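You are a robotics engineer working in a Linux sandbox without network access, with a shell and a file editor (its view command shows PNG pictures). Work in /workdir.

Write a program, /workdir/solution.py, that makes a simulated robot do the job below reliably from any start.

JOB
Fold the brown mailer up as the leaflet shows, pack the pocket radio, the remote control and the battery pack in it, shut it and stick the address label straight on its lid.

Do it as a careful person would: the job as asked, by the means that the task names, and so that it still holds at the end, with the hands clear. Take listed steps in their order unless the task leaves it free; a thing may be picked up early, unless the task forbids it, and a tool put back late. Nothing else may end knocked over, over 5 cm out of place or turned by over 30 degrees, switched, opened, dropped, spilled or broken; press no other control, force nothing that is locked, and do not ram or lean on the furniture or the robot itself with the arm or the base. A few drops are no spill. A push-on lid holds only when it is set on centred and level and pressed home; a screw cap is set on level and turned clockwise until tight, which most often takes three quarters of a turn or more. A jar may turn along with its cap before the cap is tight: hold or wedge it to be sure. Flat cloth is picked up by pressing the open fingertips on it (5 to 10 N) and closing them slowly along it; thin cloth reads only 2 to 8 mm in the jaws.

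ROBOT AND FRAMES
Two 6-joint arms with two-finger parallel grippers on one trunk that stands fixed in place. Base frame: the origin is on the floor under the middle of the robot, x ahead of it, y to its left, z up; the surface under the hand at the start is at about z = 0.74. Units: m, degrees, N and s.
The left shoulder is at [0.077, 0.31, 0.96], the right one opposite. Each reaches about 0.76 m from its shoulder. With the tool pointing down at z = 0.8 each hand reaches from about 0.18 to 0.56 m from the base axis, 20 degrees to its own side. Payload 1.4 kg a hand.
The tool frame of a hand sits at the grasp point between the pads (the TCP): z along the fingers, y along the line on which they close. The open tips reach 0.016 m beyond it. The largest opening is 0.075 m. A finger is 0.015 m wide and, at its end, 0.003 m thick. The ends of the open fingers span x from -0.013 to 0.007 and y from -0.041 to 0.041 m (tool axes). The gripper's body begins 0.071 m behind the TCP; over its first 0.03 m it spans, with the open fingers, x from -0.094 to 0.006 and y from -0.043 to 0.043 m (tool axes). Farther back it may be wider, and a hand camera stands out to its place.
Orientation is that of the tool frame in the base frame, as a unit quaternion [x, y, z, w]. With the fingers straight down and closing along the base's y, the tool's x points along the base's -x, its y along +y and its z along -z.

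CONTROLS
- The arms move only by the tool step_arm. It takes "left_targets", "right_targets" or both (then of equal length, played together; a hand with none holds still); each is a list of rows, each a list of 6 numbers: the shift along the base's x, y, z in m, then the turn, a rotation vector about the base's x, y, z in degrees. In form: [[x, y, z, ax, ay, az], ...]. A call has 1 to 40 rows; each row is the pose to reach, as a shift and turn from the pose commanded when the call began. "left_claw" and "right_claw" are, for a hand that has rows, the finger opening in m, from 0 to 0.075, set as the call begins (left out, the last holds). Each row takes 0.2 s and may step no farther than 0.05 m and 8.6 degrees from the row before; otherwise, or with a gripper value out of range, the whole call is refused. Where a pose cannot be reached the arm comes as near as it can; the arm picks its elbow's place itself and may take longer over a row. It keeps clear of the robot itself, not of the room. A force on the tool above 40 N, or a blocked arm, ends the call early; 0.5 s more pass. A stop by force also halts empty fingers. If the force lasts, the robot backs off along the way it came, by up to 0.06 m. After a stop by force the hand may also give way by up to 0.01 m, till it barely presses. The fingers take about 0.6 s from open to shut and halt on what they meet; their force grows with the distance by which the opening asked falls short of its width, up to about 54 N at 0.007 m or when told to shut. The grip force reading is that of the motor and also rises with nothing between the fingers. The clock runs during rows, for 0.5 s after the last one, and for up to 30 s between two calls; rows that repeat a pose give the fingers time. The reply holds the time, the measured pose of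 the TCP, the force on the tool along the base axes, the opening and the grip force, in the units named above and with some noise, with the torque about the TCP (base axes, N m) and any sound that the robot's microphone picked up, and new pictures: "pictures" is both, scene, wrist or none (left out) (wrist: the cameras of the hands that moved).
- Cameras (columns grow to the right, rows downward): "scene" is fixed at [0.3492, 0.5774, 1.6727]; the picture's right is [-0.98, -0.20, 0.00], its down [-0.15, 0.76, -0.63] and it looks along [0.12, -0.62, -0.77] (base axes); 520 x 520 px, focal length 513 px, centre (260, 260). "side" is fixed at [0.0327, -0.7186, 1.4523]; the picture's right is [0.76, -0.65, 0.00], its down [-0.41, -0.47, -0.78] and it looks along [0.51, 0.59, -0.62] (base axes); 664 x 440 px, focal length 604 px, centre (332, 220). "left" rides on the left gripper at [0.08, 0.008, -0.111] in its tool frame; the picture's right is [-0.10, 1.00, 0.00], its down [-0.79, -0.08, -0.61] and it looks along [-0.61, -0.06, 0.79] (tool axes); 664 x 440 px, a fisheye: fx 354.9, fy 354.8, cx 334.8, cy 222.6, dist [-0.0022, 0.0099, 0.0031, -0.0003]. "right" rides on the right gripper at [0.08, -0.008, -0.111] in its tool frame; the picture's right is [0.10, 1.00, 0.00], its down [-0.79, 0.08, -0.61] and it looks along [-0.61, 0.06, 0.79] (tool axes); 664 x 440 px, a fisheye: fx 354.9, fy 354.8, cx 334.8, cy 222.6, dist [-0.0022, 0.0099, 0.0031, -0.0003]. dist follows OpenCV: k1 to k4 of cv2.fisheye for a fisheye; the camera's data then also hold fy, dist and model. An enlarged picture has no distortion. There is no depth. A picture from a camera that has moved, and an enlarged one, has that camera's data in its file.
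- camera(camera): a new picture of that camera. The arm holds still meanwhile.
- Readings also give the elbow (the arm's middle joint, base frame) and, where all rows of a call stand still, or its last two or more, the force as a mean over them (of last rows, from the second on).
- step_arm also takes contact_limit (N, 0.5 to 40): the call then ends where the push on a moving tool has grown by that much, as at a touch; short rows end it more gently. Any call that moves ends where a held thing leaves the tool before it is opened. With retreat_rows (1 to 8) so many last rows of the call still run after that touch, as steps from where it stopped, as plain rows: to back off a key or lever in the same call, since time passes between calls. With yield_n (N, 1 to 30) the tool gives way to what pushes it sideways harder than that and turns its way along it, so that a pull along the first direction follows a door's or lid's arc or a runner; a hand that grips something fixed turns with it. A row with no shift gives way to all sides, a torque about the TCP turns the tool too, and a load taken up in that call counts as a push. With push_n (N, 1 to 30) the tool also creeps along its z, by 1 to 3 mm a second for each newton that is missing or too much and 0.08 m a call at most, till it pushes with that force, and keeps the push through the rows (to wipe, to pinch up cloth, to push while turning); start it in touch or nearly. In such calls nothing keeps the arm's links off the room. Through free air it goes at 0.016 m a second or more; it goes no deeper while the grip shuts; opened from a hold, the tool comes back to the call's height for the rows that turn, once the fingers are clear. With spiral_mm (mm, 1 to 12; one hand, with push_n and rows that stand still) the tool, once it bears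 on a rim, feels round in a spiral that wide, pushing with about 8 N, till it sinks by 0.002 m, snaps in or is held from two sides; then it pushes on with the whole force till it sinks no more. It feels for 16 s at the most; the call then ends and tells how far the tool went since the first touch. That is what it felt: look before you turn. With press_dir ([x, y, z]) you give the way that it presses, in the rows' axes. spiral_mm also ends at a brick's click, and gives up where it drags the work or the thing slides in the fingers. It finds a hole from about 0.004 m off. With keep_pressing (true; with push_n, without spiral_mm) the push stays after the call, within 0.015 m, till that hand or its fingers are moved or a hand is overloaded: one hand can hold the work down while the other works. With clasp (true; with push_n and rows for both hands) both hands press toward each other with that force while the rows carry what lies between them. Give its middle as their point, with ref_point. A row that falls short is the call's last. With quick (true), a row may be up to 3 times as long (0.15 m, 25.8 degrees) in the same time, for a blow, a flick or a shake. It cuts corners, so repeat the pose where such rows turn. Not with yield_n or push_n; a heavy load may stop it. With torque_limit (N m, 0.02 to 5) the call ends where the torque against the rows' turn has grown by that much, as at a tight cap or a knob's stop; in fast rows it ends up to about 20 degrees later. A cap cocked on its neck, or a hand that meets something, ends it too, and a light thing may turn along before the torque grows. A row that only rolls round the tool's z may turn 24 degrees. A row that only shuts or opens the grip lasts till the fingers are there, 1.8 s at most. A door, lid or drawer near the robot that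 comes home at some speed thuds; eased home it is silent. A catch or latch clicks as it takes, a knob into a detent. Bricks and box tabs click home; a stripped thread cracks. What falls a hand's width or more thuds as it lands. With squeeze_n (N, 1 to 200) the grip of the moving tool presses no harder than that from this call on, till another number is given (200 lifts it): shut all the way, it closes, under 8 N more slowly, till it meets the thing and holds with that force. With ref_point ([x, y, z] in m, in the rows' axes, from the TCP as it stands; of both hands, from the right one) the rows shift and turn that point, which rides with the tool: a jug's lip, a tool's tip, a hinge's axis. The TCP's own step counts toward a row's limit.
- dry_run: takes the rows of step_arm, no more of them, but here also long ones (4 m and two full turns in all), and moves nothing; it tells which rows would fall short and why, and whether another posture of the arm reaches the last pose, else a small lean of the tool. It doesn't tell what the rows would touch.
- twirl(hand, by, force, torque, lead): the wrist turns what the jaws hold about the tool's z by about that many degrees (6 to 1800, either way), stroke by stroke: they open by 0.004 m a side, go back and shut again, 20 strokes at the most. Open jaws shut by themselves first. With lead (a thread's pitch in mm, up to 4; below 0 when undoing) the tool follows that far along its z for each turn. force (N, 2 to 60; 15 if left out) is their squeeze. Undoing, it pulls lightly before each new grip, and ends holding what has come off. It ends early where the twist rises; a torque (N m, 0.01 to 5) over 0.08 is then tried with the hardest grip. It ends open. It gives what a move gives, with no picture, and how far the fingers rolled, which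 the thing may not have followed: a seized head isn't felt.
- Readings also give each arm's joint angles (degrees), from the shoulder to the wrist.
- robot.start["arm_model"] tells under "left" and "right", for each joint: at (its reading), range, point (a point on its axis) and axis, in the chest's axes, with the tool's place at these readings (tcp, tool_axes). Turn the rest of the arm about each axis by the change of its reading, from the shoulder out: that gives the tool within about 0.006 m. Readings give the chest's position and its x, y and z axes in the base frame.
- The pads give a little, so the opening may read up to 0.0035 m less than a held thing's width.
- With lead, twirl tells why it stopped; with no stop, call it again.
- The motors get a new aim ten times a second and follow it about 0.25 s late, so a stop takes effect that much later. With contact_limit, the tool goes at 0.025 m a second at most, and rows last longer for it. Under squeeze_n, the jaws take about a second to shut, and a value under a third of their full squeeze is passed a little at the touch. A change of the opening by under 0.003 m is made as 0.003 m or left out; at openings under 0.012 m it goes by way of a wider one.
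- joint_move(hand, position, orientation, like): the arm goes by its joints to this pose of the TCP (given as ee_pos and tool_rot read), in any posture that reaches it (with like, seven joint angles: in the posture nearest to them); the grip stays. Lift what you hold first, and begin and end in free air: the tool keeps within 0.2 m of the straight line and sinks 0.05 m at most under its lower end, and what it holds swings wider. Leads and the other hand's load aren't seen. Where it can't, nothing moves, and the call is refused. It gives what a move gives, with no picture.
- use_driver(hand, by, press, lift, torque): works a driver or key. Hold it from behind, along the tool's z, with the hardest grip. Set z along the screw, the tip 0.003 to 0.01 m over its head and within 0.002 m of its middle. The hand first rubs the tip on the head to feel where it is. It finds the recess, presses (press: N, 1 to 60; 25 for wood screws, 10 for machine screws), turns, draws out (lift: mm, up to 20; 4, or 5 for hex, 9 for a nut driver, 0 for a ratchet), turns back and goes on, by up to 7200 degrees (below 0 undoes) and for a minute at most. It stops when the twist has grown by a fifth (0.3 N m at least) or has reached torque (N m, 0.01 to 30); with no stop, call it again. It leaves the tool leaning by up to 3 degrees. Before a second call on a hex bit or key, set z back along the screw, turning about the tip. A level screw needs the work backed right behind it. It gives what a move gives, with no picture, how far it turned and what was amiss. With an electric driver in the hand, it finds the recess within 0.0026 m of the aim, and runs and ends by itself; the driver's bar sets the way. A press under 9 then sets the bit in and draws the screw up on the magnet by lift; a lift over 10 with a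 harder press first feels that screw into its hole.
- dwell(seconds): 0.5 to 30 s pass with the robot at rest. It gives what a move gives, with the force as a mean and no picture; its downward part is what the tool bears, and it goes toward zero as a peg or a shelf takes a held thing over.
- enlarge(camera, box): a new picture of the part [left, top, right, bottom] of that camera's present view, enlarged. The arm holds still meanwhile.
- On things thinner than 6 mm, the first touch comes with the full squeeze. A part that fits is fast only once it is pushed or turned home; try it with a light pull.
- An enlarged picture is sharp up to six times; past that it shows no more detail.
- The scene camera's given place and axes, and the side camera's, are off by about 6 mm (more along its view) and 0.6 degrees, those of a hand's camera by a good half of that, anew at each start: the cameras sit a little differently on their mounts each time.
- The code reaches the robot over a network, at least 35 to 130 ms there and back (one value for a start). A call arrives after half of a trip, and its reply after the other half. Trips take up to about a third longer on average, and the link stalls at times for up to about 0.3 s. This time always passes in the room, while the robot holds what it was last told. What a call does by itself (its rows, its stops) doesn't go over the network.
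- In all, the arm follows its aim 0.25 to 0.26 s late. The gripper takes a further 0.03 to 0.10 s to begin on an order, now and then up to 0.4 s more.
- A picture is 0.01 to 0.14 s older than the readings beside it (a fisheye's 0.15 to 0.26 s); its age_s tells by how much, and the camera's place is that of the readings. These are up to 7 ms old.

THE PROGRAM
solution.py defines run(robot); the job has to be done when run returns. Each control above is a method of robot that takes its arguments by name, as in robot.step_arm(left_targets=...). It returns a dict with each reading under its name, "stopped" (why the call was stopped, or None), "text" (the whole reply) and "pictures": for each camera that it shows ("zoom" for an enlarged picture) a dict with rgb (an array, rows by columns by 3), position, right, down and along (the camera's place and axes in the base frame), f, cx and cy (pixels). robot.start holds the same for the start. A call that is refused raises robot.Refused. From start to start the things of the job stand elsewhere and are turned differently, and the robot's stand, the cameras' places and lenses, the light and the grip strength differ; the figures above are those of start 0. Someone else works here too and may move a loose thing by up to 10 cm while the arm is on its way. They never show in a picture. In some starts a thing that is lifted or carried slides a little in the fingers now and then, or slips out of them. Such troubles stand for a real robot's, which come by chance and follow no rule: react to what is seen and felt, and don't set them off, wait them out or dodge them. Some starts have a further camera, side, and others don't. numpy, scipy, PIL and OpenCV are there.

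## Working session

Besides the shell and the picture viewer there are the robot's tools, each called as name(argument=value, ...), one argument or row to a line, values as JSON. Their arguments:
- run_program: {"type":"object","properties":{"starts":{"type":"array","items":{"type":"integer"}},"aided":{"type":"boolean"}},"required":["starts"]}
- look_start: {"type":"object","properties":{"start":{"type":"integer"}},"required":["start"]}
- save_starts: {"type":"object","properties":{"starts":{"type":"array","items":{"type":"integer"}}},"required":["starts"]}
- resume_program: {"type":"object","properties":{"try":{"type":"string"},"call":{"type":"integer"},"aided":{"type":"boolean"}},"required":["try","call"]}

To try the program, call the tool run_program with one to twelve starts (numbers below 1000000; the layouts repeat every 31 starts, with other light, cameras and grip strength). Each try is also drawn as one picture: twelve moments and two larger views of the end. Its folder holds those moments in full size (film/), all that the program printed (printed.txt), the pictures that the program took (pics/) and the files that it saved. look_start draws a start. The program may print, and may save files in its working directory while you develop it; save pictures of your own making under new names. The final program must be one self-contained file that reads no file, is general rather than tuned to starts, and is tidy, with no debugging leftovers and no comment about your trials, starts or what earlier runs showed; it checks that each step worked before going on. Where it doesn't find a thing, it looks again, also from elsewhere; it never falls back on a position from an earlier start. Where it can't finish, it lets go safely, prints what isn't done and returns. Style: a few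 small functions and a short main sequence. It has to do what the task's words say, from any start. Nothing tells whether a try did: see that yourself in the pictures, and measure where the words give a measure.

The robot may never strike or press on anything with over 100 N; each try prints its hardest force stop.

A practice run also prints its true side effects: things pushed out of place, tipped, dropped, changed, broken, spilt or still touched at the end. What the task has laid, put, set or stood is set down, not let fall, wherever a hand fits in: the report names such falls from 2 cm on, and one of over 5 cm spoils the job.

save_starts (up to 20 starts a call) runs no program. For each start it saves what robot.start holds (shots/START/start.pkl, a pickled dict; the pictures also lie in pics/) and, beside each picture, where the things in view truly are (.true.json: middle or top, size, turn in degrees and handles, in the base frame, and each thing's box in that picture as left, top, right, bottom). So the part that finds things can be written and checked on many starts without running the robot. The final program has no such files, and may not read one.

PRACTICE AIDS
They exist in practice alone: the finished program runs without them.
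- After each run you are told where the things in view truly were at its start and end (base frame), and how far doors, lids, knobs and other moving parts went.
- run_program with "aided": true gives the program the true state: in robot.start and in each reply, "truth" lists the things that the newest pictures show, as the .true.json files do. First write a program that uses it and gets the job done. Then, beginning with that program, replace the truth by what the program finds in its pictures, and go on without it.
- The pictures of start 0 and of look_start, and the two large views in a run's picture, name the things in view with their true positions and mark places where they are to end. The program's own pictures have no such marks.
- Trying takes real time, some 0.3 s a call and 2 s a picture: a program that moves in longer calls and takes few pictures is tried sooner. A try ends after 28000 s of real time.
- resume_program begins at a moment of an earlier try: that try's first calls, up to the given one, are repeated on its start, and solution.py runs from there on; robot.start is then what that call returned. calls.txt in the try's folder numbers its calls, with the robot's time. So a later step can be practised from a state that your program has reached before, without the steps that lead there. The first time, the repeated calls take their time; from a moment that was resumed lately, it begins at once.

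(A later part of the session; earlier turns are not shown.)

```bash
cd /workdir && cat exp/s3.py exp/s4.py
```

```text
def T(b,name,cams=('side','scene')):
    for c in cams:
        for t in b.r.camera(camera=c).get('truth',[]):
            if t['name']==name: return t
def pack(b,xy,yaw,width,goal,pitch,zrel=0):
    h='left'; y=np.array([cd(yaw),sd(yaw),0]); R=frame((0,0,-1),y)@rv([0,pitch,0]); Z=np.zeros(6); p=np.array([*xy,.74]); up=np.array([0,0,1e-3]); low=2.5+6*abs(sd(pitch))
    b.go(left=[(p+up*130,R,Z),(p+up*30,R,Z)],left_claw=min(75,width+24)/1e3); b.go(left=[(p+up*low,R,Z)],step=.008)
    r=b.go(left=[(p+up*low,R,Z)],left_claw=0,squeeze_n=30,hold=4); print('grip',r['left_opening'],np.round((b.pose(h)[0]-p)*1e3,1))
    Q=frame((0,0,-1),(0,1,0))@rv([0,pitch,0]); x=goal[0]; P=lambda x,z,_:b.W((x,goal[1],z),z=Q[:,2],y=Q[:,1])
    r=b.go(left=[(p+up*115,R,Z),P(x,115,0),P(x,low+zrel+12,0)]); r=b.go(left=[P(x,low+zrel+3,0)],step=.005); print('place',r['left_opening'],np.round(tip(b,h),1),np.round(r['left_ft_force']))
    b.go(left=[P(x,low+zrel+3,0)],left_claw=(width+8)/1e3,hold=2); b.go(left=[P(x,120,0)],step=.02,pictures='wrist')

def lid_back(b,h,X=-45,to=-58,s=90):
    def P(t,off=0,F=0):
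        d=np.array([0,-sd(t),cd(t)]); n=np.array([0,cd(t),sd(t)])
        return b.W(np.array([X,54,69.5])+d*s-n*(off+5),z=tilt(52,65),y=(-1,.4,0),F=n*F)
    b.go(**{h:[P(5,40)],h+'_claw':0}); b.go(**{h:[P(t,F=1.5) for t in np.linspace(5,to,10)]},step=.012,hold=8); print('back',np.round(tip(b,h)),angles(b,h))
    b.go(**{h:[P(t) for t in np.linspace(to,0,6)]}); allang(b,'rest')
def lidpt(t,X,s,m): return np.array([X,54,69.5])+s*np.array([0,-sd(t),cd(t)])+m*np.array([0,-cd(t),-sd(t)])
def wings(b,t0,t1=50,lean=52,top=102):
    def P(sg,t,ph,d,s,F=0,G=0,out=0):
        o=1.4+out; X=87.3+d*cd(ph)+(o+2)*sd(ph); m=d*sd(ph)-(o+6)*cd(ph); mm=lidpt(t,0,0,1)-lidpt(t,0,0,0)
        return b.W(lidpt(t,sg*X,s,m),z=tilt(lean,90+sg*78),y=(-1,0,0),F=F*(mm*cd(ph)-np.array([sg,0,0])*sd(ph))+G*mm)
    both=lambda f,**k:b.go(left=f(-1),right=f(1),**k)
    show=lambda tag:(print(tag,np.round(tip(b,'left')),np.round(tip(b,'right')),end=' '),allang(b))
    both(lambda sg:[P(sg,t0,0,110,90,out=-40),P(sg,t0,0,90,62,out=14),P(sg,t0,0,52,62,out=12)],left_claw=0,right_claw=0); show('behind')
    for A in ((0,10,20,30,45),(60,75,90,top)):
        both(lambda sg:[P(sg,t0,a,np.interp(a,[0,60,100],[52,34,28]),np.interp(a,[0,100],[62,70]),F=a/40) for a in A],step=.008,hold=1); show(A[-1])
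    for A in np.array_split(np.linspace(t0,t1,10),2):
        both(lambda sg:[P(sg,t,top,28,70,F=3,G=.6) for t in A],step=.008,hold=2); show(A[-1])
    both(lambda sg:[P(sg,t1,top,28,70,out=25),P(sg,t1,90,28,110,out=90)],step=.015); show('rest')
def wings(b,t0,t1=42,top=96,p=34,s=68,d=42,cx=.415):
    def P(sg,t,ph,out=0,k=0):
        dl=np.array([0,-sd(t),cd(t)]); m=np.array([0,-cd(t),-sd(t)]); w=np.array([sg,0,0])*cd(ph)+m*sd(ph)
        z=-(dl*cd(p)+w*sd(p)); x=w*cd(p)-dl*sd(p)
        return b.W(np.array([sg*87.3,54,69.5])+s*dl+d*w-z*out,z=z,y=np.cross(z,x),F=(0,0,-1.5*k),T=k*(-sg*dl*.2*np.radians(.47*ph)+np.array([.18*np.radians(.47*t),0,0])))
    both=lambda f,**k:b.go(left=f(-1),right=f(1),**k)
    show=lambda tag:(print(tag,np.round(tip(b,'left')),np.round(tip(b,'right')),b.last['left_opening'],b.last['right_opening'],end=' '),allang(b))
    both(lambda sg:[P(sg,t0,0,70)],left_claw=.04,right_claw=.04); both(lambda sg:[P(sg,t0,0)],step=.015)
    both(lambda sg:[P(sg,t0,0)],left_claw=0,right_claw=0,squeeze_n=200,hold=3); show('pinch')
    b.c[:2]=cx,0
    both(lambda sg:[P(sg,t0,a,k=1) for a in np.linspace(0,top,9)],hold=1); show('fold')
    for A in np.array_split(np.linspace(t0,t1,10),2):
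        both(lambda sg:[P(sg,t,top,k=1) for t in A],step=.008,hold=2); show(A[-1])
    both(lambda sg:[P(sg,t1,92)],left_claw=.02,right_claw=.02,hold=2); both(lambda sg:[P(sg,t1,92,30)],step=.012); show('rest')
    b.go(left=[b.W((-190,-80,150),z=tilt(45,50),y=(-1,0,0))],right=[b.W((190,-80,150),z=tilt(45,130),y=(-1,0,0))]); show('off')
def back_off(b,h,out,w=.02):
    p,Q,F=b.aim[h]; b.go(**{h:[(p,Q,F*0)],h+'_claw':w},hold=2); sg=1 if h=='right' else -1; u=b.M@[0,-sd(out),cd(out)]; b.go(**{h:[(p+u*.028,Q,F*0),(p+u*.03+b.M@[sg*.07,.02,0],Q,F*0)]},step=.015)
def flap(b,h,t0=42,X=10,d=47):
    o='left' if h=='right' else 'right'; sg=1 if h=='right' else -1; W=b.W
    def H(sg,pitch,roll=0): R=rv([roll,0,0])@frame((0,0,-1),(0,-sg,0))@rv([0,pitch,0]); return dict(z=R[:,2],y=R[:,1])
    def P(t,ph,off=0,k=0):
        a=t+ph; u=np.array([0,-sd(a),cd(a)]); n=np.array([0,cd(a),sd(a)]); N=.35*np.radians(.47*ph+2)/(d/1e3)
        Ml=.36*np.radians(.45*t); Tt=(N*(d+105*cd(ph))/1e3-Ml)/(.105*max(.3,sd(ph))); Tt=np.clip(Tt,-N,N)
        return W(lidpt(t,sg*X,105,0)+u*d+n*(3.5+off),F=k*(-n*N-u*Tt),**H(sg,-35,8))
    show=lambda tag:(print(tag,np.round(tip(b,h)),np.round(tip(b,o)),end=' '),allang(b))
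    back_off(b,h,30); b.go(**{h:[W((sg*165,-10,160),z=tilt(45,90+sg*45),y=(-1,0,0)),W((sg*120,-20,215),**H(sg,-35,8)),P(t0,0,25)],h+'_claw':0}); b.go(**{h:[P(t0,0,-2,1)]},step=.008); show('on')
    back_off(b,o,30); b.go(**{o:[W((-sg*170,0,140),z=tilt(45,90-sg*45),y=(-1,0,0)),W((-sg*150,70,110),**H(-sg,-35)),W((sg*(X+5),78,90),**H(-sg,-25))],o+'_claw':0})
    b.go(**{o:[W((sg*(X+5),78,54),**H(-sg,-25)),W((sg*(X+5),60,54),**H(-sg,-25))]},step=.01); show('stop')
    p,Q,F=b.aim[o]
    for seg in (((52,12),(62,25),(63,40)),((60,55),(55,70),(50,85)),((48,100),(47,114)),((56,114),(68,112))):
        way=[P(t,ph,0,1) for t,ph in seg]
        b.go(**{h:way,o:[(p,Q,np.r_[-b.M[:,1]*(way[-1][2][:3]@b.M[:,1]),0,0,0])]},step=.005,hold=1); show(seg[-1])
    b.go(**{h:[P(68,112,25)],o:[(p,Q,F*0)]},step=.008); show('rest')

def pack(b,xy,yaw,width,goal,pitch,zrel=0,roll=0,proll=20):
    h='left'; y=np.array([cd(yaw),sd(yaw),0]); R0=frame((0,0,-1),y); R=rv(R0[:,0]*-roll)@R0@rv([0,pitch,0]); Z=np.zeros(6); p=np.array([*xy,.74]); up=np.array([0,0,1e-3]); low=2+6*abs(sd(pitch))+(width/2+10)*sd(roll)
    b.go(left=[(p+up*130,R,Z),(p+up*30,R,Z)],left_claw=min(75,width+20)/1e3); b.go(left=[(p+up*low,R,Z)],step=.008)
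    r=b.go(left=[(p+up*low,R,Z)],left_claw=0,squeeze_n=30,hold=4); print('grip',r['left_opening'],np.round((b.pose(h)[0]-p)*1e3,1),R[:,2].round(2))
    Q=rv([proll,0,0])@frame((0,0,-1),(0,1,0))@rv([0,pitch,0]); P=lambda z:b.W((*goal,z),z=Q[:,2],y=Q[:,1]); z=zrel+5+6*abs(sd(pitch))+(width/2+4)*sd(proll)
    q,C,_=P(125); r=b.go(left=[(p+up*115,R,Z),(q+b.M@[-.08,-.025,0],C,Z),P(125),P(z+12)]); r=b.go(left=[P(z)],step=.005); print('place',r['left_opening'],np.round(tip(b,h),1),np.round(r['left_ft_force']))
    b.go(left=[P(z)],left_claw=(width+8)/1e3,hold=2); b.go(left=[P(125),(q+b.M@[-.08,-.025,0],C,Z)],step=.02); allang(b)
def wings(b,t0,t1=49,t2=29,top=96,p=28,s=71,d=44,cx=.425):
    def P(sg,t,ph,out=0,k=0,up=0,X=0):
        dl=np.array([0,-sd(t),cd(t)]); m=np.array([0,-cd(t),-sd(t)]); w=np.array([sg,0,0])*cd(ph)+m*sd(ph)
        z=-(dl*cd(p)+w*sd(p)); x=w*cd(p)-dl*sd(p)
        return b.W(np.array([sg*(87.3+X),54,69.5])+(s+up)*dl+d*w-z*out,z=z,y=np.cross(z,x),F=(0,0,-1.5*k),T=k*(-sg*dl*.2*np.radians(.47*ph)+np.array([.18*np.radians(.47*t),0,0])))
    both=lambda f,**k:b.go(left=f(-1),right=f(1),**k)
    show=lambda tag:(print(tag,np.round(tip(b,'left')),np.round(tip(b,'right')),b.last['left_opening'],b.last['right_opening'],end=' '),allang(b))
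    both(lambda sg:[P(sg,t0,0,70)],left_claw=.04,right_claw=.04); both(lambda sg:[P(sg,t0,0)],step=.015)
    both(lambda sg:[P(sg,t0,0)],left_claw=0,right_claw=0,squeeze_n=200,hold=3); show('pinch')
    b.c[:2]=cx,0
    both(lambda sg:[P(sg,t0,a,k=1) for a in np.linspace(0,top,9)],hold=1); show('fold')
    both(lambda sg:[P(sg,t,top,k=1) for t in np.linspace(t0,t1,10)],step=.008,hold=12); show(t1)
    both(lambda sg:[P(sg,t,90) for t in np.linspace(t1,t2,5)],step=.008)
    both(lambda sg:[P(sg,t2,88)],left_claw=.024,right_claw=.024,hold=2); both(lambda sg:[P(sg,t2,88,40),P(sg,t2,88,40,X=70)],step=.015); show('rest')

def pack(b,xy,yaw,width,goal,pitch,zrel=0,roll=0,proll=4,turn=0):
    h='left'; y=np.array([cd(yaw),sd(yaw),0]); R0=frame((0,0,-1),y); R=rv(R0[:,0]*-roll)@R0@rv([0,pitch,0]); Z=np.zeros(6); p=np.array([*xy,.74]); up=np.array([0,0,1e-3]); low=2+6*abs(sd(pitch))+(width/2+10)*sd(roll)
    b.go(left=[(p+up*130,R,Z),(p+up*30,R,Z)],left_claw=min(75,width+20)/1e3); b.go(left=[(p+up*low,R,Z)],step=.008)
    r=b.go(left=[(p+up*low,R,Z)],left_claw=0,squeeze_n=30,hold=4); print('grip',r['left_opening'],np.round((b.pose(h)[0]-p)*1e3,1),R[:,2].round(2))
    Q=rv([proll,0,0])@frame((0,0,-1),(0,1,0))@rv([0,pitch,0]); z0=zrel+5+6*abs(sd(pitch))+(width/2+4)*sd(proll)
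    P=lambda z,dx=0,dy=0:b.W((goal[0]+dx,goal[1]-(z-z0)*sd(proll)+dy,z),z=Q[:,2],y=Q[:,1])
    r=b.go(left=[(p+up*115,R,Z),P(115,-190,-40),P(115,-30,-30),P(105),P(z0+12)],left_claw=(width-8)/1e3); r=b.go(left=[P(z0)],step=.005,left_claw=(width-8)/1e3); print('place',r['left_opening'],np.round(tip(b,h),1),np.round(r['left_ft_force']))
    b.go(left=[P(z0)],left_claw=(width+8)/1e3,hold=2); b.go(left=[P(105),P(115,-30,-30),P(115,-190,-40)],step=.025); allang(b)
def wings(b,t0,t1=49,t2=29,top=96,p=28,s=71,d=44,cx=.425):
    def P(sg,t,ph,out=0,k=0,up=0,X=0):
        dl=np.array([0,-sd(t),cd(t)]); m=np.array([0,-cd(t),-sd(t)]); w=np.array([sg,0,0])*cd(ph)+m*sd(ph)
        z=-(dl*cd(p)+w*sd(p)); x=w*cd(p)-dl*sd(p)
        return b.W(np.array([sg*(87.3+X),54,69.5])+(s+up)*dl+d*w-z*out,z=z,y=np.cross(z,x),F=(0,0,-1.5*k),T=k*(-sg*dl*.2*np.radians(.47*ph)+np.array([.18*np.radians(.47*t),0,0])))
    both=lambda f,**k:b.go(left=f(-1),right=f(1),**k)
    show=lambda tag:(print(tag,np.round(tip(b,'left')),np.round(tip(b,'right')),b.last['left_opening'],b.last['right_opening'],end=' '),allang(b))
    b.c=b.c+b.M[:,1]*-s*sd(t0)/1e3; b.ang=dict(TRAY,lid=0)
    both(lambda sg:[P(sg,0,0,60,X=40),P(sg,0,0,60)],left_claw=.04,right_claw=.04); both(lambda sg:[P(sg,0,0)],step=.015)
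    both(lambda sg:[P(sg,0,0)],left_claw=0,right_claw=0,squeeze_n=200,hold=3); show('pinch'); del b.ang
    b.c[:2]=cx,0; b.M=rv([0,0,-90])
    both(lambda sg:[P(sg,3,a,k=1) for a in np.linspace(0,top,9)],hold=1); show('fold')
    both(lambda sg:[P(sg,t,top,k=1) for t in np.linspace(3,t1,10)],step=.008,hold=12); show(t1)
    both(lambda sg:[P(sg,t,90) for t in np.linspace(t1,t2,5)],step=.008); b.ang=dict(TRAY,lid=t2,wingL=88,wingR=88)
    both(lambda sg:[P(sg,t2,88)],left_claw=.024,right_claw=.024,hold=2); both(lambda sg:[P(sg,t2,88,40),P(sg,t2,88,40,X=70)],step=.015); show('rest')
def flap(b,h,t0=28,X=10,d=47):
    o='left' if h=='right' else 'right'; sg=1 if h=='right' else -1; W=b.W; D=np.zeros(3)
    def H(sg,pitch,roll=0): R=rv([roll,0,0])@frame((0,0,-1),(0,-sg,0))@rv([0,pitch,0]); return dict(z=R[:,2],y=R[:,1])
    def P(t,ph,off=0,k=0,rest=24):
        a=t+ph; u=np.array([0,-sd(a),cd(a)]); n=np.array([0,cd(a),sd(a)]); N=.35*np.radians(.47*ph+2)/(d/1e3)
        Ml=.36*np.radians(min(t-rest,.47*t+2)); Tt=(N*(d+105*cd(ph))/1e3-Ml)/(.105*max(.3,sd(ph))); Tt=np.clip(Tt,-N,N)
        return W(lidpt(t,sg*X,105,0)+u*d+n*(4+off)+D,F=k*(-n*N-u*Tt),**H(sg,-35,8))
    def show(tag): print(tag,np.round(tip(b,h)),np.round(D),np.round(tip(b,o)),end=' '); allang(b)
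    b.ang=dict(TRAY,lid=t0,wingL=88,wingR=88)
    b.go(**{h:[W((sg*200,-30,190),z=tilt(45,90+sg*65),y=(-.7,-sg*.7,0)),W((sg*130,0,240),**H(sg,-35,8)),P(t0,0,25)],h+'_claw':0,o:[W((-sg*200,-20,170),z=tilt(45,90-sg*65),y=(-.7,sg*.7,0)),W((-sg*200,50,140),**H(-sg,-35))],o+'_claw':0}); del b.ang
    b.go(**{h:[P(t,ph,0,1) for t,ph in ((t0,0),(38,5),(50,10),(60,16),(70,20),(80,23),(85,24))]},step=.008,hold=10); show('down'); b.ang=dict(TRAY,lid=80,flap=20,wingL=88,wingR=88)
    b.go(**{o:[W((-sg*60,80,110),**H(-sg,-35)),W((sg*(X+5),75,85),**H(-sg,-35,-6))]})
    b.go(**{o:[W((sg*(X+5),72,52),**H(-sg,-35,-6)),W((sg*(X+5),59,52),**H(-sg,-35,-6))]},step=.01); show('stop')
    p,Q,F=b.aim[o]
    for seg in (((80,30),(76,40)),((70,55),(62,70)),((55,85),(50,98)),((48,106),(47,114)),((54,114),(61,112))):
        way=[P(t,ph,0,1,44) for t,ph in seg]; b.ang=dict(TRAY,lid=seg[-1][0],flap=seg[-1][1],wingL=88,wingR=88)
        b.go(**{h:way,o:[(p,Q,np.r_[-b.M[:,1]*(way[-1][2][:3]@b.M[:,1]),0,0,0])]},step=.005,hold=1)
        D+=.7*(b.M.T@(way[-1][0]-b.pose(h)[0])*1e3-D); show(seg[-1])
    b.go(**{h:[P(61,112,22)],o:[(p,Q,F*0)]},step=.008,hold=5); show('rest')
def flap(b,h,t0=28,X=8,d=47):
    o='left' if h=='right' else 'right'; sg=1 if h=='right' else -1; W=b.W; D=np.zeros(3)
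    def H(sg,pitch,roll=0): R=rv([roll,0,0])@frame((0,0,-1),(0,-sg,0))@rv([0,pitch,0]); return dict(z=R[:,2],y=R[:,1])
    def P(t,ph,off=0,k=0,rest=44):
        a=t+ph; u=np.array([0,-sd(a),cd(a)]); n=np.array([0,cd(a),sd(a)]); N=.35*np.radians(.47*ph+2)/(d/1e3)
        Ml=.36*np.radians(min(t-rest,.47*t+2)); Tt=(N*(d+105*cd(ph))/1e3-Ml)/(.105*max(.3,sd(ph))); Tt=np.clip(Tt,-N,N)
        return W(lidpt(t,sg*X,105,0)+u*d+n*(4+off)+D,F=k*(-n*N-u*Tt),**H(sg,-35,8))
    def L(t,off=0,F=0): return W(lidpt(t,sg*X,88,-4-off),F=(0,0,-F),**H(sg,-35,np.interp(t,[28,60],[0,8])))
    def show(tag): print(tag,np.round(tip(b,h)),np.round(D),np.round(tip(b,o)),end=' '); allang(b)
    b.ang=dict(TRAY,lid=t0,wingL=88,wingR=88)
    b.go(**{h:[W((sg*200,-30,190),z=tilt(45,90+sg*65),y=(-.7,-sg*.7,0)),W((sg*130,40,200),**H(sg,-35,0)),L(t0,22)],h+'_claw':0,o:[W((-sg*200,-20,170),z=tilt(45,90-sg*65),y=(-.7,sg*.7,0)),W((-sg*200,50,140),**H(-sg,-35))],o+'_claw':0}); del b.ang
    b.go(**{h:[L(t,0,max(0,t-28)/20) for t in (28,38,50,60,70,80,87)]},step=.008,hold=10); show('down'); b.ang=dict(TRAY,lid=47,wingL=88,wingR=88)
    b.go(**{h:[L(t) for t in (75,60,45)]+[L(45,15),P(47,0,15)]},step=.012); show('up'); b.locate()
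    b.go(**{o:[W((-sg*60,85,110),**H(-sg,-35)),W((sg*(X-8),78,85),**H(-sg,-38,-9))]})
    b.go(**{o:[W((sg*(X-8),72,50),**H(-sg,-38,-9)),W((sg*(X-8),58,50),**H(-sg,-38,-9))]},step=.01); show('stop')
    p,Q,F=b.aim[o]
    for seg in (((50,0),(62,8),(72,16)),((77,28),(76,40)),((70,55),(62,70)),((57,85),(52,98)),((50,106),(50,114)),((55,114),(61,112))):
        way=[P(t,ph,0,1,44) for t,ph in seg]; b.ang=dict(TRAY,lid=seg[-1][0],flap=seg[-1][1],wingL=88,wingR=88)
        b.go(**{h:way,o:[(p,Q,np.r_[-b.M[:,1]*(way[-1][2][:3]@b.M[:,1]),0,0,0])]},step=.005,hold=1); show(seg[-1])
    b.go(**{h:[P(61,112,22)],o:[(p,Q,F*0)]},step=.008,hold=5); show('rest')
def flap2(b,h,X=8,d=50,roll=14):
    o='left' if h=='right' else 'right'; sg=1 if h=='right' else -1; W=b.W
    def H(sg,pitch,roll=0): R=rv([roll,0,0])@frame((0,0,-1),(0,-sg,0))@rv([0,pitch,0]); return dict(z=R[:,2],y=R[:,1])
    def P(t,ph,off=0,k=0):
        a=t+ph; u=np.array([0,-sd(a),cd(a)]); n=np.array([0,cd(a),sd(a)]); N=.4*np.radians(.47*ph+4)/(d/1e3)
        return W(lidpt(t,sg*X,105,0)+u*d+n*(4+off),F=k*(-n*N-u*N*.3),**H(sg,-35,roll))
    def show(tag): print(tag,np.round(tip(b,h)),np.round(b.M.T@b.last[h+'_ft_force']),np.round(tip(b,o)),end=' '); allang(b)
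    p,Q,F=b.aim[o]
    for seg in (((57,0),(70,2),(80,4),(88,8)),((88,20),(88,32)),((87,45),(85,60)),((82,72),(78,81)),((72,88),(64,95)),((57,100),(52,108)),((50,114),),((55,114),(61,112))):
< truncated lines 159-183 >
...np.clip(ph_-ph,0,.47*ph_+4))/(arm/1e3); roll=np.interp(Y,[-90,-38],[4,20])
        return W((sg*X,Y-3.5-off+11*sd(roll),z-11),F=k*Fm*unit([0,54-Y,69.5-z]),**H(-25,roll))
    go([PE(E[1],E[2]+25,0,12),PE(E[1],E[2],0,12),PE(E[1],E[2],0)],t,ph,step=.01)
    Z=lambda Y:np.interp(Y,[E[1],-62,-36],[E[2],86,85])
    for Ys,t_,ph_ in (((E[1]+4,-88),62,60),((-80,-72),58,83),((-62,-52),52,103),((-44,-36),45,120)):
        go([PE(Y,Z(Y)) for Y in Ys],t_,ph_,hold=8 if ph_==120 else 1)
    go([PE(Y,Z(Y),k) for Y,k in ((-52,.6),(-72,.3),(-90,0),(-105,0))],55,60,step=.008)
    t,ph=ang(b,'lid',55),ang(b,'tuck flap',62); print(t,ph)
    G=lambda t_,ph_,off=0,k=1:P(t_,ph_,off,k,d=32,rest=ph,roll=22,fr=np.clip((32+105*cd(ph_))/(105*sd(ph_)),-.3,.6))
    go([W((sg*X,-105,140),**H(-25,15)),G(t,ph,10,0),G(t,ph,0,0)],t,ph,step=.01)
    for seg in (((t,70),(t-2,82)),((50,95),(48,105),(48,113)),((58,113),(67,110))): go([G(*x) for x in seg],*seg[-1])
    go([G(67,110,25,0)],67,105,step=.008,hold=5)
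def tuck(b,h,t,ph0,X=0,d=38):
    o='left' if h=='right' else 'right'; sg=1 if h=='right' else -1; W=b.W; D=np.zeros(3)
    def H(pitch,roll=0): R=rv([roll,0,0])@frame((0,0,-1),(0,-sg,0))@rv([0,pitch,0]); return dict(z=R[:,2],y=R[:,1])
    def P(t,ph,off=0,k=1):
        a=t+ph; u=np.array([0,-sd(a),cd(a)]); n=np.array([0,cd(a),sd(a)]); N=.15*np.radians(max(0,ph-ph0))/(d/1e3)
        return W(lidpt(t,sg*X,105,0)+u*d+n*(3+off),F=-k*n*N,**H(-25,20))
    def show(tag): print(tag,np.round(tip(b,h)),np.round(tip(b,o)),end=' '); allang(b)
    def go(way,t,ph,**k):
        b.ang=dict(TRAY,lid=t,flap=ph,wingL=88,wingR=88)
        b.go(**{h:way},**dict(dict(step=.005,hold=1),**k)); show((t,ph,np.round(b.M.T@(way[-1][0]-b.c)*1e3)[1:].tolist()))
    go([W((sg*X,-85,125),**H(-25,20)),P(t,ph0,10),P(t,ph0,0)],t,ph0,step=.01)
    for seg in (((48,95),(50,113)),((57,113),),((64,111),)): go([P(*x) for x in seg],*seg[-1])
    go([P(64,111,25,0)],64,105,step=.008,hold=5)
    L=lambda t,off=0,F=0:W(lidpt(t,sg*X,88,-4-off),F=(0,0,-F),**H(-25,8))
    p,Q,F=b.aim[o]; b.go(**{o:[(p+b.M@[0,.02,0],Q,F*0),(p+b.M@[-sg*.04,.03,.05],Q,F*0),(p+b.M@[-sg*.2,.0,.09],Q,F*0)]},step=.02)
    go([W((sg*X,-75,150),**H(-25,12)),L(62,15)],64,105,step=.02)
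    go([L(70,0,1),L(80,0,2),L(90,0,3)],90,90,step=.006); go([L(90,0,10)],90,90,hold=10)
    go([L(90),L(90,50)],90,90,step=.01,hold=10)
def tuck(b,h,t,ph0,X=0,d=43,pitch=-25):
    o='left' if h=='right' else 'right'; sg=1 if h=='right' else -1; W=b.W
    def H(pitch,roll=0): R=rv([roll,0,0])@frame((0,0,-1),(0,-sg,0))@rv([0,pitch,0]); return dict(z=R[:,2],y=R[:,1])
    def P(t,ph,off=0,F=0):
        r=t+ph/2-90; u=np.array([0,sd(r),-cd(r)]); hh=90-ph/2
        return W(lidpt(t,sg*X,105,0)+u*(d*cd(hh)-1.4*sd(hh)-off-2),F=u*F,**H(pitch,r))
    wd=lambda ph:(2*d*cd(ph/2)+2.8*sd(ph/2))/1e3
    def show(tag): print(tag,np.round(tip(b,h)),b.last[h+'_opening'],np.round(tip(b,o)),end=' '); allang(b)
    def go(way,t,ph,w=None,**k):
        b.ang=dict(TRAY,lid=t,flap=ph,wingL=88,wingR=88)
        if w is not None: k[h+'_claw']=w
        b.go(**{h:way},**dict(dict(step=.005,hold=1),**k)); show((t,ph,np.round(b.M.T@(way[-1][0]-b.c)*1e3)[1:].tolist()))
    p,Q,F=b.aim[o]; b.go(**{o:[(p+b.M@[0,.02,0],Q,F*0),(p+b.M@[-sg*.04,.03,.05],Q,F*0),(p+b.M@[-sg*.2,.0,.09],Q,F*0)]},step=.02)
    go([W((sg*X,-90,130),**H(pitch,10)),W((sg*X,-70,175),**H(pitch,5)),P(t,ph0,45)],t,ph0,step=.02)
    go([P(t,ph0,10)],t,ph0,.075,step=.012)
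    go([P(t,ph0)],t,ph0,wd(ph0))
    for ph in (92,104,118): go([P(t+2,ph,0,.5)],t+2,ph,wd(ph),squeeze_n=200)
    go([P(55,118,0,1)],55,118); go([P(63,118,0,1)],63,118)
    go([P(63,118)],63,110,.07,hold=3); go([P(63,118,50)],63,110,step=.015)
    L=lambda t,off=0,F=0:W(lidpt(t,sg*X,88,-4-off),F=(0,0,-F),**H(-25,8))
    go([L(62,22)],64,105,0,step=.02,hold=3)
    go([L(70,0,1),L(80,0,2),L(90,0,3)],90,90,step=.006); go([L(90,0,10)],90,90,hold=10)
    go([L(90),L(90,50)],90,90,step=.01,hold=10)
def HH(sg,pitch,roll=0): R=rv([roll,0,0])@frame((0,0,-1),(0,-sg,0))@rv([0,pitch,0]); return dict(z=R[:,2],y=R[:,1])
def force(b,h):
    q=ik(h,*b.read(h)); dq=ik(h,*b.cmd[h])-q; J=jac(h,q); Jt=J[:3]+np.cross(J[3:].T,b.read(h)[1]@TIP).T; w=1/(LAG*KP)
    return np.round(b.M.T@np.linalg.lstsq(Jt.T*w[:,None],KP*np.radians(dq-b.lag[h]*.7)*w,rcond=None)[0])
def few(b,tag,keys=('tuck flap','lid')):
    A={}
    for c in ('side','scene'):
        for t in zoom(b,c,b.P(0,0,60),.2).get('truth',[]):
            if t['name'][13:] in keys: A[t['name'][13:16]]=round(t['now'])
            if t['name']=='brown mailer': A['M']=(*np.round(b.M.T@(t['centre']-b.c)*1e3).astype(int).tolist(),t['yaw'])
    print(tag,'R',np.round(tip(b,'right')),force(b,'right'),'L',np.round(tip(b,'left')),force(b,'left'),A)
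def shut(b,X=-4):
    h,o='right','left'; W=b.W; H=lambda pitch,roll=0:HH(1,pitch,roll)
    def P(t,ph,off=0,N=0,d=50,roll=14):
        a=t+ph; u=np.array([0,-sd(a),cd(a)]); n=np.array([0,cd(a),sd(a)])
        return W(lidpt(t,X,105,0)+u*d+n*(3+off),F=-n*N,**H(-25,roll))
    B=lambda z,F=0,Y=57:W((0,Y,z),F=(0,-F,0),**HH(-1,np.interp(z,[30,50],[-48,-38]),np.interp(z,[30,50],[0,-9])))
    def go(way,t,ph,z=50,back=True,**k):
        b.ang=dict(TRAY,lid=t,flap=ph,wingL=88,wingR=88)
        if back: k[o]=[B(z,max(0,way[-1][2][:3]@b.M[:,1]-.7),np.interp(z,[20,35,50],[70,65,57]))]
        b.go(**{h:way},**dict(dict(step=.005,hold=1),**k)); few(b,(t,ph))
    go([P(t,ph,0,N) for t,ph,N in ((57,0,0),(70,2,1),(80,4,2),(88,8,3),(88,20,4),(88,32,5),(87,46,6))],87,46,step=.008,hold=8)
    go([P(88,22),P(70,22),P(60,20,12),W((X,-125,150),**H(-25,15))],60,24,step=.012)
    E=lambda Y,z,F,roll=20,pitch=-22:W((X,Y,z),F=(0,F,-.1*F),**H(pitch,roll))
    go([E(-125,98,0),E(-108,98,0)],64,24,step=.012)
    go([E(-100,94,5),E(-88,86,6)],62,55); go([E(-72,80,5.5),E(-56,78,5)],50,95); go([E(-42,78,4.5),E(-34,78,4.5)],45,120,hold=8)
    go([E(-50,80,2),E(-75,95,0),E(-105,125,0),E(-80,185,0,10)],40,65,step=.012)
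    L=lambda t,off=0,F=0,roll=6,X=X:W(lidpt(t,X,90,-4-off),F=(0,-F*cd(t),-F*sd(t)),**H(-25 if X<20 else -35,roll))
    go([L(30,12,0,16,65),L(32,0,0,16,65),L(50,0,1.5,16,65)],50,65,step=.01)
    G=lambda t,ph,off=0,N=0:P(t,ph,off,N,d=42,roll=26)
    go([L(50,15,0,16,65),G(50,40,12),G(50,65),G(50,85,0,1.5),G(50,100,0,2.5),G(50,116,0,3)],50,116,step=.008)
    go([W((X,-44,86),F=(0,3,-.5),**H(-25,27))],57,114,z=40)
    go([W((X,-44,79),F=(0,3,-.5),**H(-25,28))],64,110,z=30)
    go([W((X,-46,77),F=(0,3,-.5),**H(-25,28))],70,105,z=22)
    go([W((X,-70,85),**H(-25,26)),W((X,-80,140),**H(-25,15))],70,100,z=22,step=.012)
    b.go(left=[B(24,0,85),W((-50,85,100),**HH(-1,-38,-9)),W((-200,60,140),**HH(-1,-38,-9))],step=.02); few(b,'free')
    go([L(66,15),L(70,0,1),L(80,0,2),L(90,0,3)],90,90,back=False,step=.008); go([L(90,0,10)],90,90,back=False,hold=10)
    go([L(90),L(90,50)],90,90,back=False,step=.01,hold=10)
def fork(b,t=41,X=12,XL=0,d=34,w=40,roll=28,pitch=-35):
    h,o='right','left'; W=b.W; H=lambda pitch,roll=0:HH(1,pitch,roll)
    def P(t,ph,off=0,N=0,T=0):
        a=t+ph; u=np.array([0,-sd(a),cd(a)]); n=np.array([0,cd(a),sd(a)]); R=frame(**H(pitch,roll))
        return W(lidpt(t,X,105,0)+u*d+n*(1.4+off),F=-n*N+u*T,f=np.array([5,w/2,0]),**H(pitch,roll))
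    B=lambda F=0,Y=58:W((XL,Y,50),F=(0,-F,0),**HH(-1,-42,-14))
    def go(way,t,ph,back=True,**k):
        b.ang=dict(TRAY,lid=t,flap=ph,wingL=88,wingR=88)
        if back: k[o]=[B(max(0,way[-1][2][:3]@b.M[:,1]-.7))]
        b.go(**{h:way},**dict(dict(step=.005,hold=1),**k)); few(b,(t,ph))
    go([P(t,50,25),P(t,58,6)],t,63,step=.012,right_claw=w/1e3)
    go([P(t,63),P(t,75,0,2),P(t,90,0,3.5,-1)],t,90); go([P(t+2,105,0,4.5),P(t+4,120,0,5)],t+4,120)
    go([P(55,120,0,5,1.5)],55,120); go([P(66,114,0,4.5,2)],66,114)
    go([P(66,114,14),P(50,90,30)],66,100,step=.012)
    b.go(left=[B(0,75),W((-50,85,100),**HH(-1,-38,-9)),W((-200,60,140),**HH(-1,-38,-9))],step=.02,right=[b.aim[h]],right_claw=0); few(b,'free')
    L=lambda t,off=0,F=0:W(lidpt(t,0,90,-4-off),F=(0,-F*cd(t),-F*sd(t)),**H(-25,6))
    go([L(62,20),L(70,0,1),L(80,0,2),L(90,0,3)],90,90,back=False,step=.008); go([L(90,0,10)],90,90,back=False,hold=10)
    go([L(90),L(90,50)],90,90,back=False,step=.01,hold=10)
def lab(b,tag,P):
    o=''
    for c in ('scene','side'):
        for t in zoom(b,c,P,.11).get('truth',[]):
            if 'label' in t['name']: o=o+' %s %s %s yaw %s tilt %s %s'%(t['name'][:5],np.round(b.M.T@(t['centre']-b.c)*1e3),t['size'],t['yaw'],t['tilt'],t.get('foot_top_z'))
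    print(tag,np.round(tip(b,'right')),force(b,'right'),b.last['right_opening'],o)
def HL(roll,pitch): R=rv([roll,0,0])@frame((0,0,-1),(0,1,0))@rv([0,pitch,0]); return dict(z=R[:,2],y=R[:,1])
def pick_label(b,roll=68,pitch=20):
    b.c=np.array([.449,-.428,.815]); b.M=rv([0,0,-71]); W=b.W; H=HL(roll,pitch)
    b.go(right=[W((-40,-60,110),**HL(40,20)),W((0,-62,40),**H),W((0,-60,-2),**H)],right_claw=.026)
    b.go(right=[W((0,-32,-2),**H)],step=.008); lab(b,'in',b.c); b.r.camera(camera='right')
    b.go(right=[W((0,-32,-2),**H)],right_claw=0,squeeze_n=200,hold=4); lab(b,'shut',b.c)
    b.go(right=[W((0,-32,20),**H)],step=.005); lab(b,'20',b.c)
    b.go(right=[W((0,-28,50),**H)],step=.005); lab(b,'50',b.c)
    b.go(right=[W((0,-20,100),**H)],step=.008,hold=5); lab(b,'100',b.c+[0,0,.05]); b.r.camera(camera='right')
def pick_label(b,roll=68,pitch=20):
    b.c=np.array([.449,-.428,.815]); b.M=rv([0,0,-71]); W=b.W; H=HL(roll,pitch)
    P=lambda r,s=0,a=None,d=13:W((0,-22+s-d*sd(r)-s*sd(r if a is None else a),d*cd(r)+s*cd(r if a is None else a)),**HL(r,pitch))
    b.go(right=[W((-40,-60,110),**HL(40,20)),W((0,-62,40),**H),W((0,-60,8),**H)],right_claw=.026)
    b.go(right=[P(roll)],step=.008)
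    b.go(right=[P(roll)],right_claw=0,squeeze_n=200,hold=4); lab(b,'shut',b.c)
    for r,s,a in ((40,0,40),(12,2,10),(10,12,0),(15,25,0),(20,45,10),(25,70,20),(30,95,30)):
        b.go(right=[P(r,s,a)],step=.005,turn=4,hold=2); lab(b,(r,s),b.c+[0,0,.03])
    b.r.camera(camera='right')
def lab(b,tag,P):
    o={}
    for c in ('side',):
        for t in zoom(b,c,P,.11).get('truth',[]):
            if 'label' in t['name']: o[t['name'][:5]]='%s y%s t%s %s'%(np.round(b.M.T@(t['centre']-b.c)*1e3),t['yaw'],t['tilt'],t.get('foot_top_z'))
    print(tag,np.round(tip(b,'right')),force(b,'right'),b.last['right_opening'],b.last.get('heard'),o)
def pick_label(b,roll=75,pitch=20):
    b.c=np.array([.449,-.428,.815]); b.M=rv([0,0,-71]); W=b.W; H=HL(roll,pitch)
    P=lambda s=0,z=0,r=roll,d=13:W((0,-22-s-d*sd(r),d*cd(r)+z),**HL(r,pitch))
    b.go(right=[W((-40,-60,110),**HL(40,20)),W((0,-55,40),**H),W((0,-55,8),**H)],right_claw=.026)
    b.go(right=[P()],step=.008)
    b.go(right=[P()],right_claw=0,squeeze_n=200,hold=4); lab(b,'shut',b.c)
    for s,z in ((8,0),(16,0),(25,3),(35,10),(40,40),(30,80)):
        b.go(right=[P(s,z)],step=.004,turn=4,hold=2); lab(b,(s,z),b.c+[0,0,.02])
    b.r.camera(camera='right')
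def pick_label(b,roll=82,pitch=10):
    b.c=np.array([.449,-.428,.815]); b.M=rv([0,0,-71]); W=b.W; H=HL(roll,pitch)
    P=lambda s=0,z=0,r=roll,d=13:W((0,-15-s-d*sd(r),d*cd(r)+z),**HL(r,pitch))
    b.go(right=[W((-40,-60,110),**HL(40,20)),W((0,-55,40),**H),W((0,-55,4),**H)],right_claw=.026)
    b.go(right=[P()],step=.008)
    b.go(right=[P()],right_claw=0,squeeze_n=200,hold=4); lab(b,'shut',b.c)
    for s,z in ((3,6),(6,14),(9,24),(14,40),(20,60)):
        b.go(right=[P(s,z)],step=.003,turn=4,hold=2); lab(b,(s,z),b.c+[0,0,.02])
    b.r.camera(camera='right')
def pick_label(b,roll=75,pitch=0,X=-42):
    b.c=np.array([.449,-.428,.815]); b.M=rv([0,0,-71]); W=b.W; H=HL(roll,pitch)
    P=lambda r=roll,F=(0,0,0),d=21:W((X,-13-d*sd(r),d*cd(r)),F=F,**HL(r,pitch if r>50 else 15))
    b.go(right=[W((-60,-60,110),**HL(40,20)),W((X,-55,40),**H),W((X,-55,6),**H)],right_claw=.026)
    b.go(right=[P()],step=.008)
    b.go(right=[P()],right_claw=0,squeeze_n=200,hold=4); lab(b,'shut',b.c)
    for r,F in ((40,(0,0,0)),(12,(0,0,4)),(12,(0,0,10)),(12,(6,0,7)),(12,(0,6,7))):
        b.go(right=[P(r,F)],step=.003,turn=4,hold=6); lab(b,(r,F),b.c+[0,0,.02])
    b.go(right=[P(12)],hold=3); b.go(right=[P(12)],hold=3,right_claw=.02); lab(b,'open',b.c+[0,0,.02])
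    b.go(right=[P(12,d=60)],step=.004,hold=3); lab(b,'away',b.c+[0,0,.02])
def pick_label(b,roll=72,pitch=20,X=-42):
    b.c=np.array([.449,-.428,.815]); b.M=rv([0,0,-71]); W=b.W; H=HL(roll,pitch)
    P=lambda r=roll,z=0,d=21:W((X,-13-d*sd(r),d*cd(r)+z),**HL(r,pitch))
    b.go(right=[W((-60,-60,110),**HL(40,20)),W((X,-55,40),**H),W((X,-55,6),**H)],right_claw=.026)
    b.go(right=[P()],step=.008)
    b.go(right=[P()],right_claw=0,squeeze_n=200,hold=4); lab(b,'shut',b.c)
    for r,z in ((60,3),(50,6),(50,20),(60,70)):
        b.go(right=[P(r,z)],step=.004,turn=4,hold=2); lab(b,(r,z),b.c+[0,0,.02])
    b.r.camera(camera='right')
def put_label(b,roll=60,pitch=20,X=-22):
    W=b.W; P=lambda z,r=roll,Y=-32:W((X,Y,70+z),**HL(r,pitch))
    b.ang=dict(TRAY,lid=90,flap=88,wingL=88,wingR=88)
    b.go(right=[P(90)],step=.02,hold=4); lab(b,'over',b.P(0,0,110)); b.r.camera(camera='right')
    for z in (60,45,30,18,8,4):
        b.go(right=[P(z)],step=.004,hold=2); lab(b,z,b.P(0,0,80))
    b.r.camera(camera='right')
def pick_label(b,roll=72,pitch=20,X=-42):
    b.c=np.array([.449,-.428,.815]); b.M=rv([0,0,-71]); W=b.W; H=HL(roll,pitch)
    P=lambda r=roll,z=0,d=21:W((X,-13-d*sd(r),d*cd(r)+z),**HL(r,pitch))
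    b.go(right=[W((-60,-60,110),**HL(40,20)),W((X,-55,40),**H),W((X,-55,6),**H)],right_claw=.026)
    b.go(right=[P()],step=.008)
    b.go(right=[P()],right_claw=0,squeeze_n=200,hold=4); lab(b,'shut',b.c)
    for r,z in ((50,0),(40,0),(30,0),(20,0),(10,3),(10,12),(10,22),(30,30),(45,45),(60,70)):
        b.go(right=[P(r,z)],step=.004,turn=4,hold=2); lab(b,(r,z),b.c+[0,0,.02])
        if np.linalg.norm(force(b,'right'))>7: return False
    b.r.camera(camera='right'); return True
def pick_label(b,roll=72,pitch=20,X=42):
    b.c=np.array([.449,-.428,.815]); b.M=rv([0,0,-71]); W=b.W; H=HL(roll,pitch)
    def P(a=0,z=0,r=roll,d=21,x0=20):
        T=rv([0,-a,0]); R=T@frame(**HL(r,pitch)); return W(T@[X-x0,-13-d*sd(r),d*cd(r)]+[x0,0,z],z=R[:,2],y=R[:,1])
    b.go(right=[W((-20,-60,110),**HL(40,20)),W((X,-55,40),**H),W((X,-55,6),**H)],right_claw=.026)
    b.go(right=[P()],step=.008)
    b.go(right=[P()],right_claw=0,squeeze_n=200,hold=4); lab(b,'shut',b.c)
    for a,z in ((10,0),(20,2),(25,10),(25,20),(25,35),(15,55),(0,80)):
        b.go(right=[P(a,z)],step=.004,turn=4,hold=2); lab(b,(a,z),b.c+[0,0,.02])
        if np.linalg.norm(force(b,'right'))>8: return False
    b.r.camera(camera='right'); return True
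def put_label(b,roll=60,pitch=20,X=62):
    W=b.W; P=lambda z,r=roll,Y=-32:W((X,Y,70+z),**HL(r,pitch))
    b.ang=dict(TRAY,lid=90,flap=88,wingL=88,wingR=88)
    b.go(right=[P(90)],step=.02,hold=4); lab(b,'over',b.P(20,0,130)); b.r.camera(camera='right')
    for z in (60,45,30,18,8,4):
        b.go(right=[P(z)],step=.004,hold=2); lab(b,z,b.P(20,0,80))
    b.r.camera(camera='right')
```

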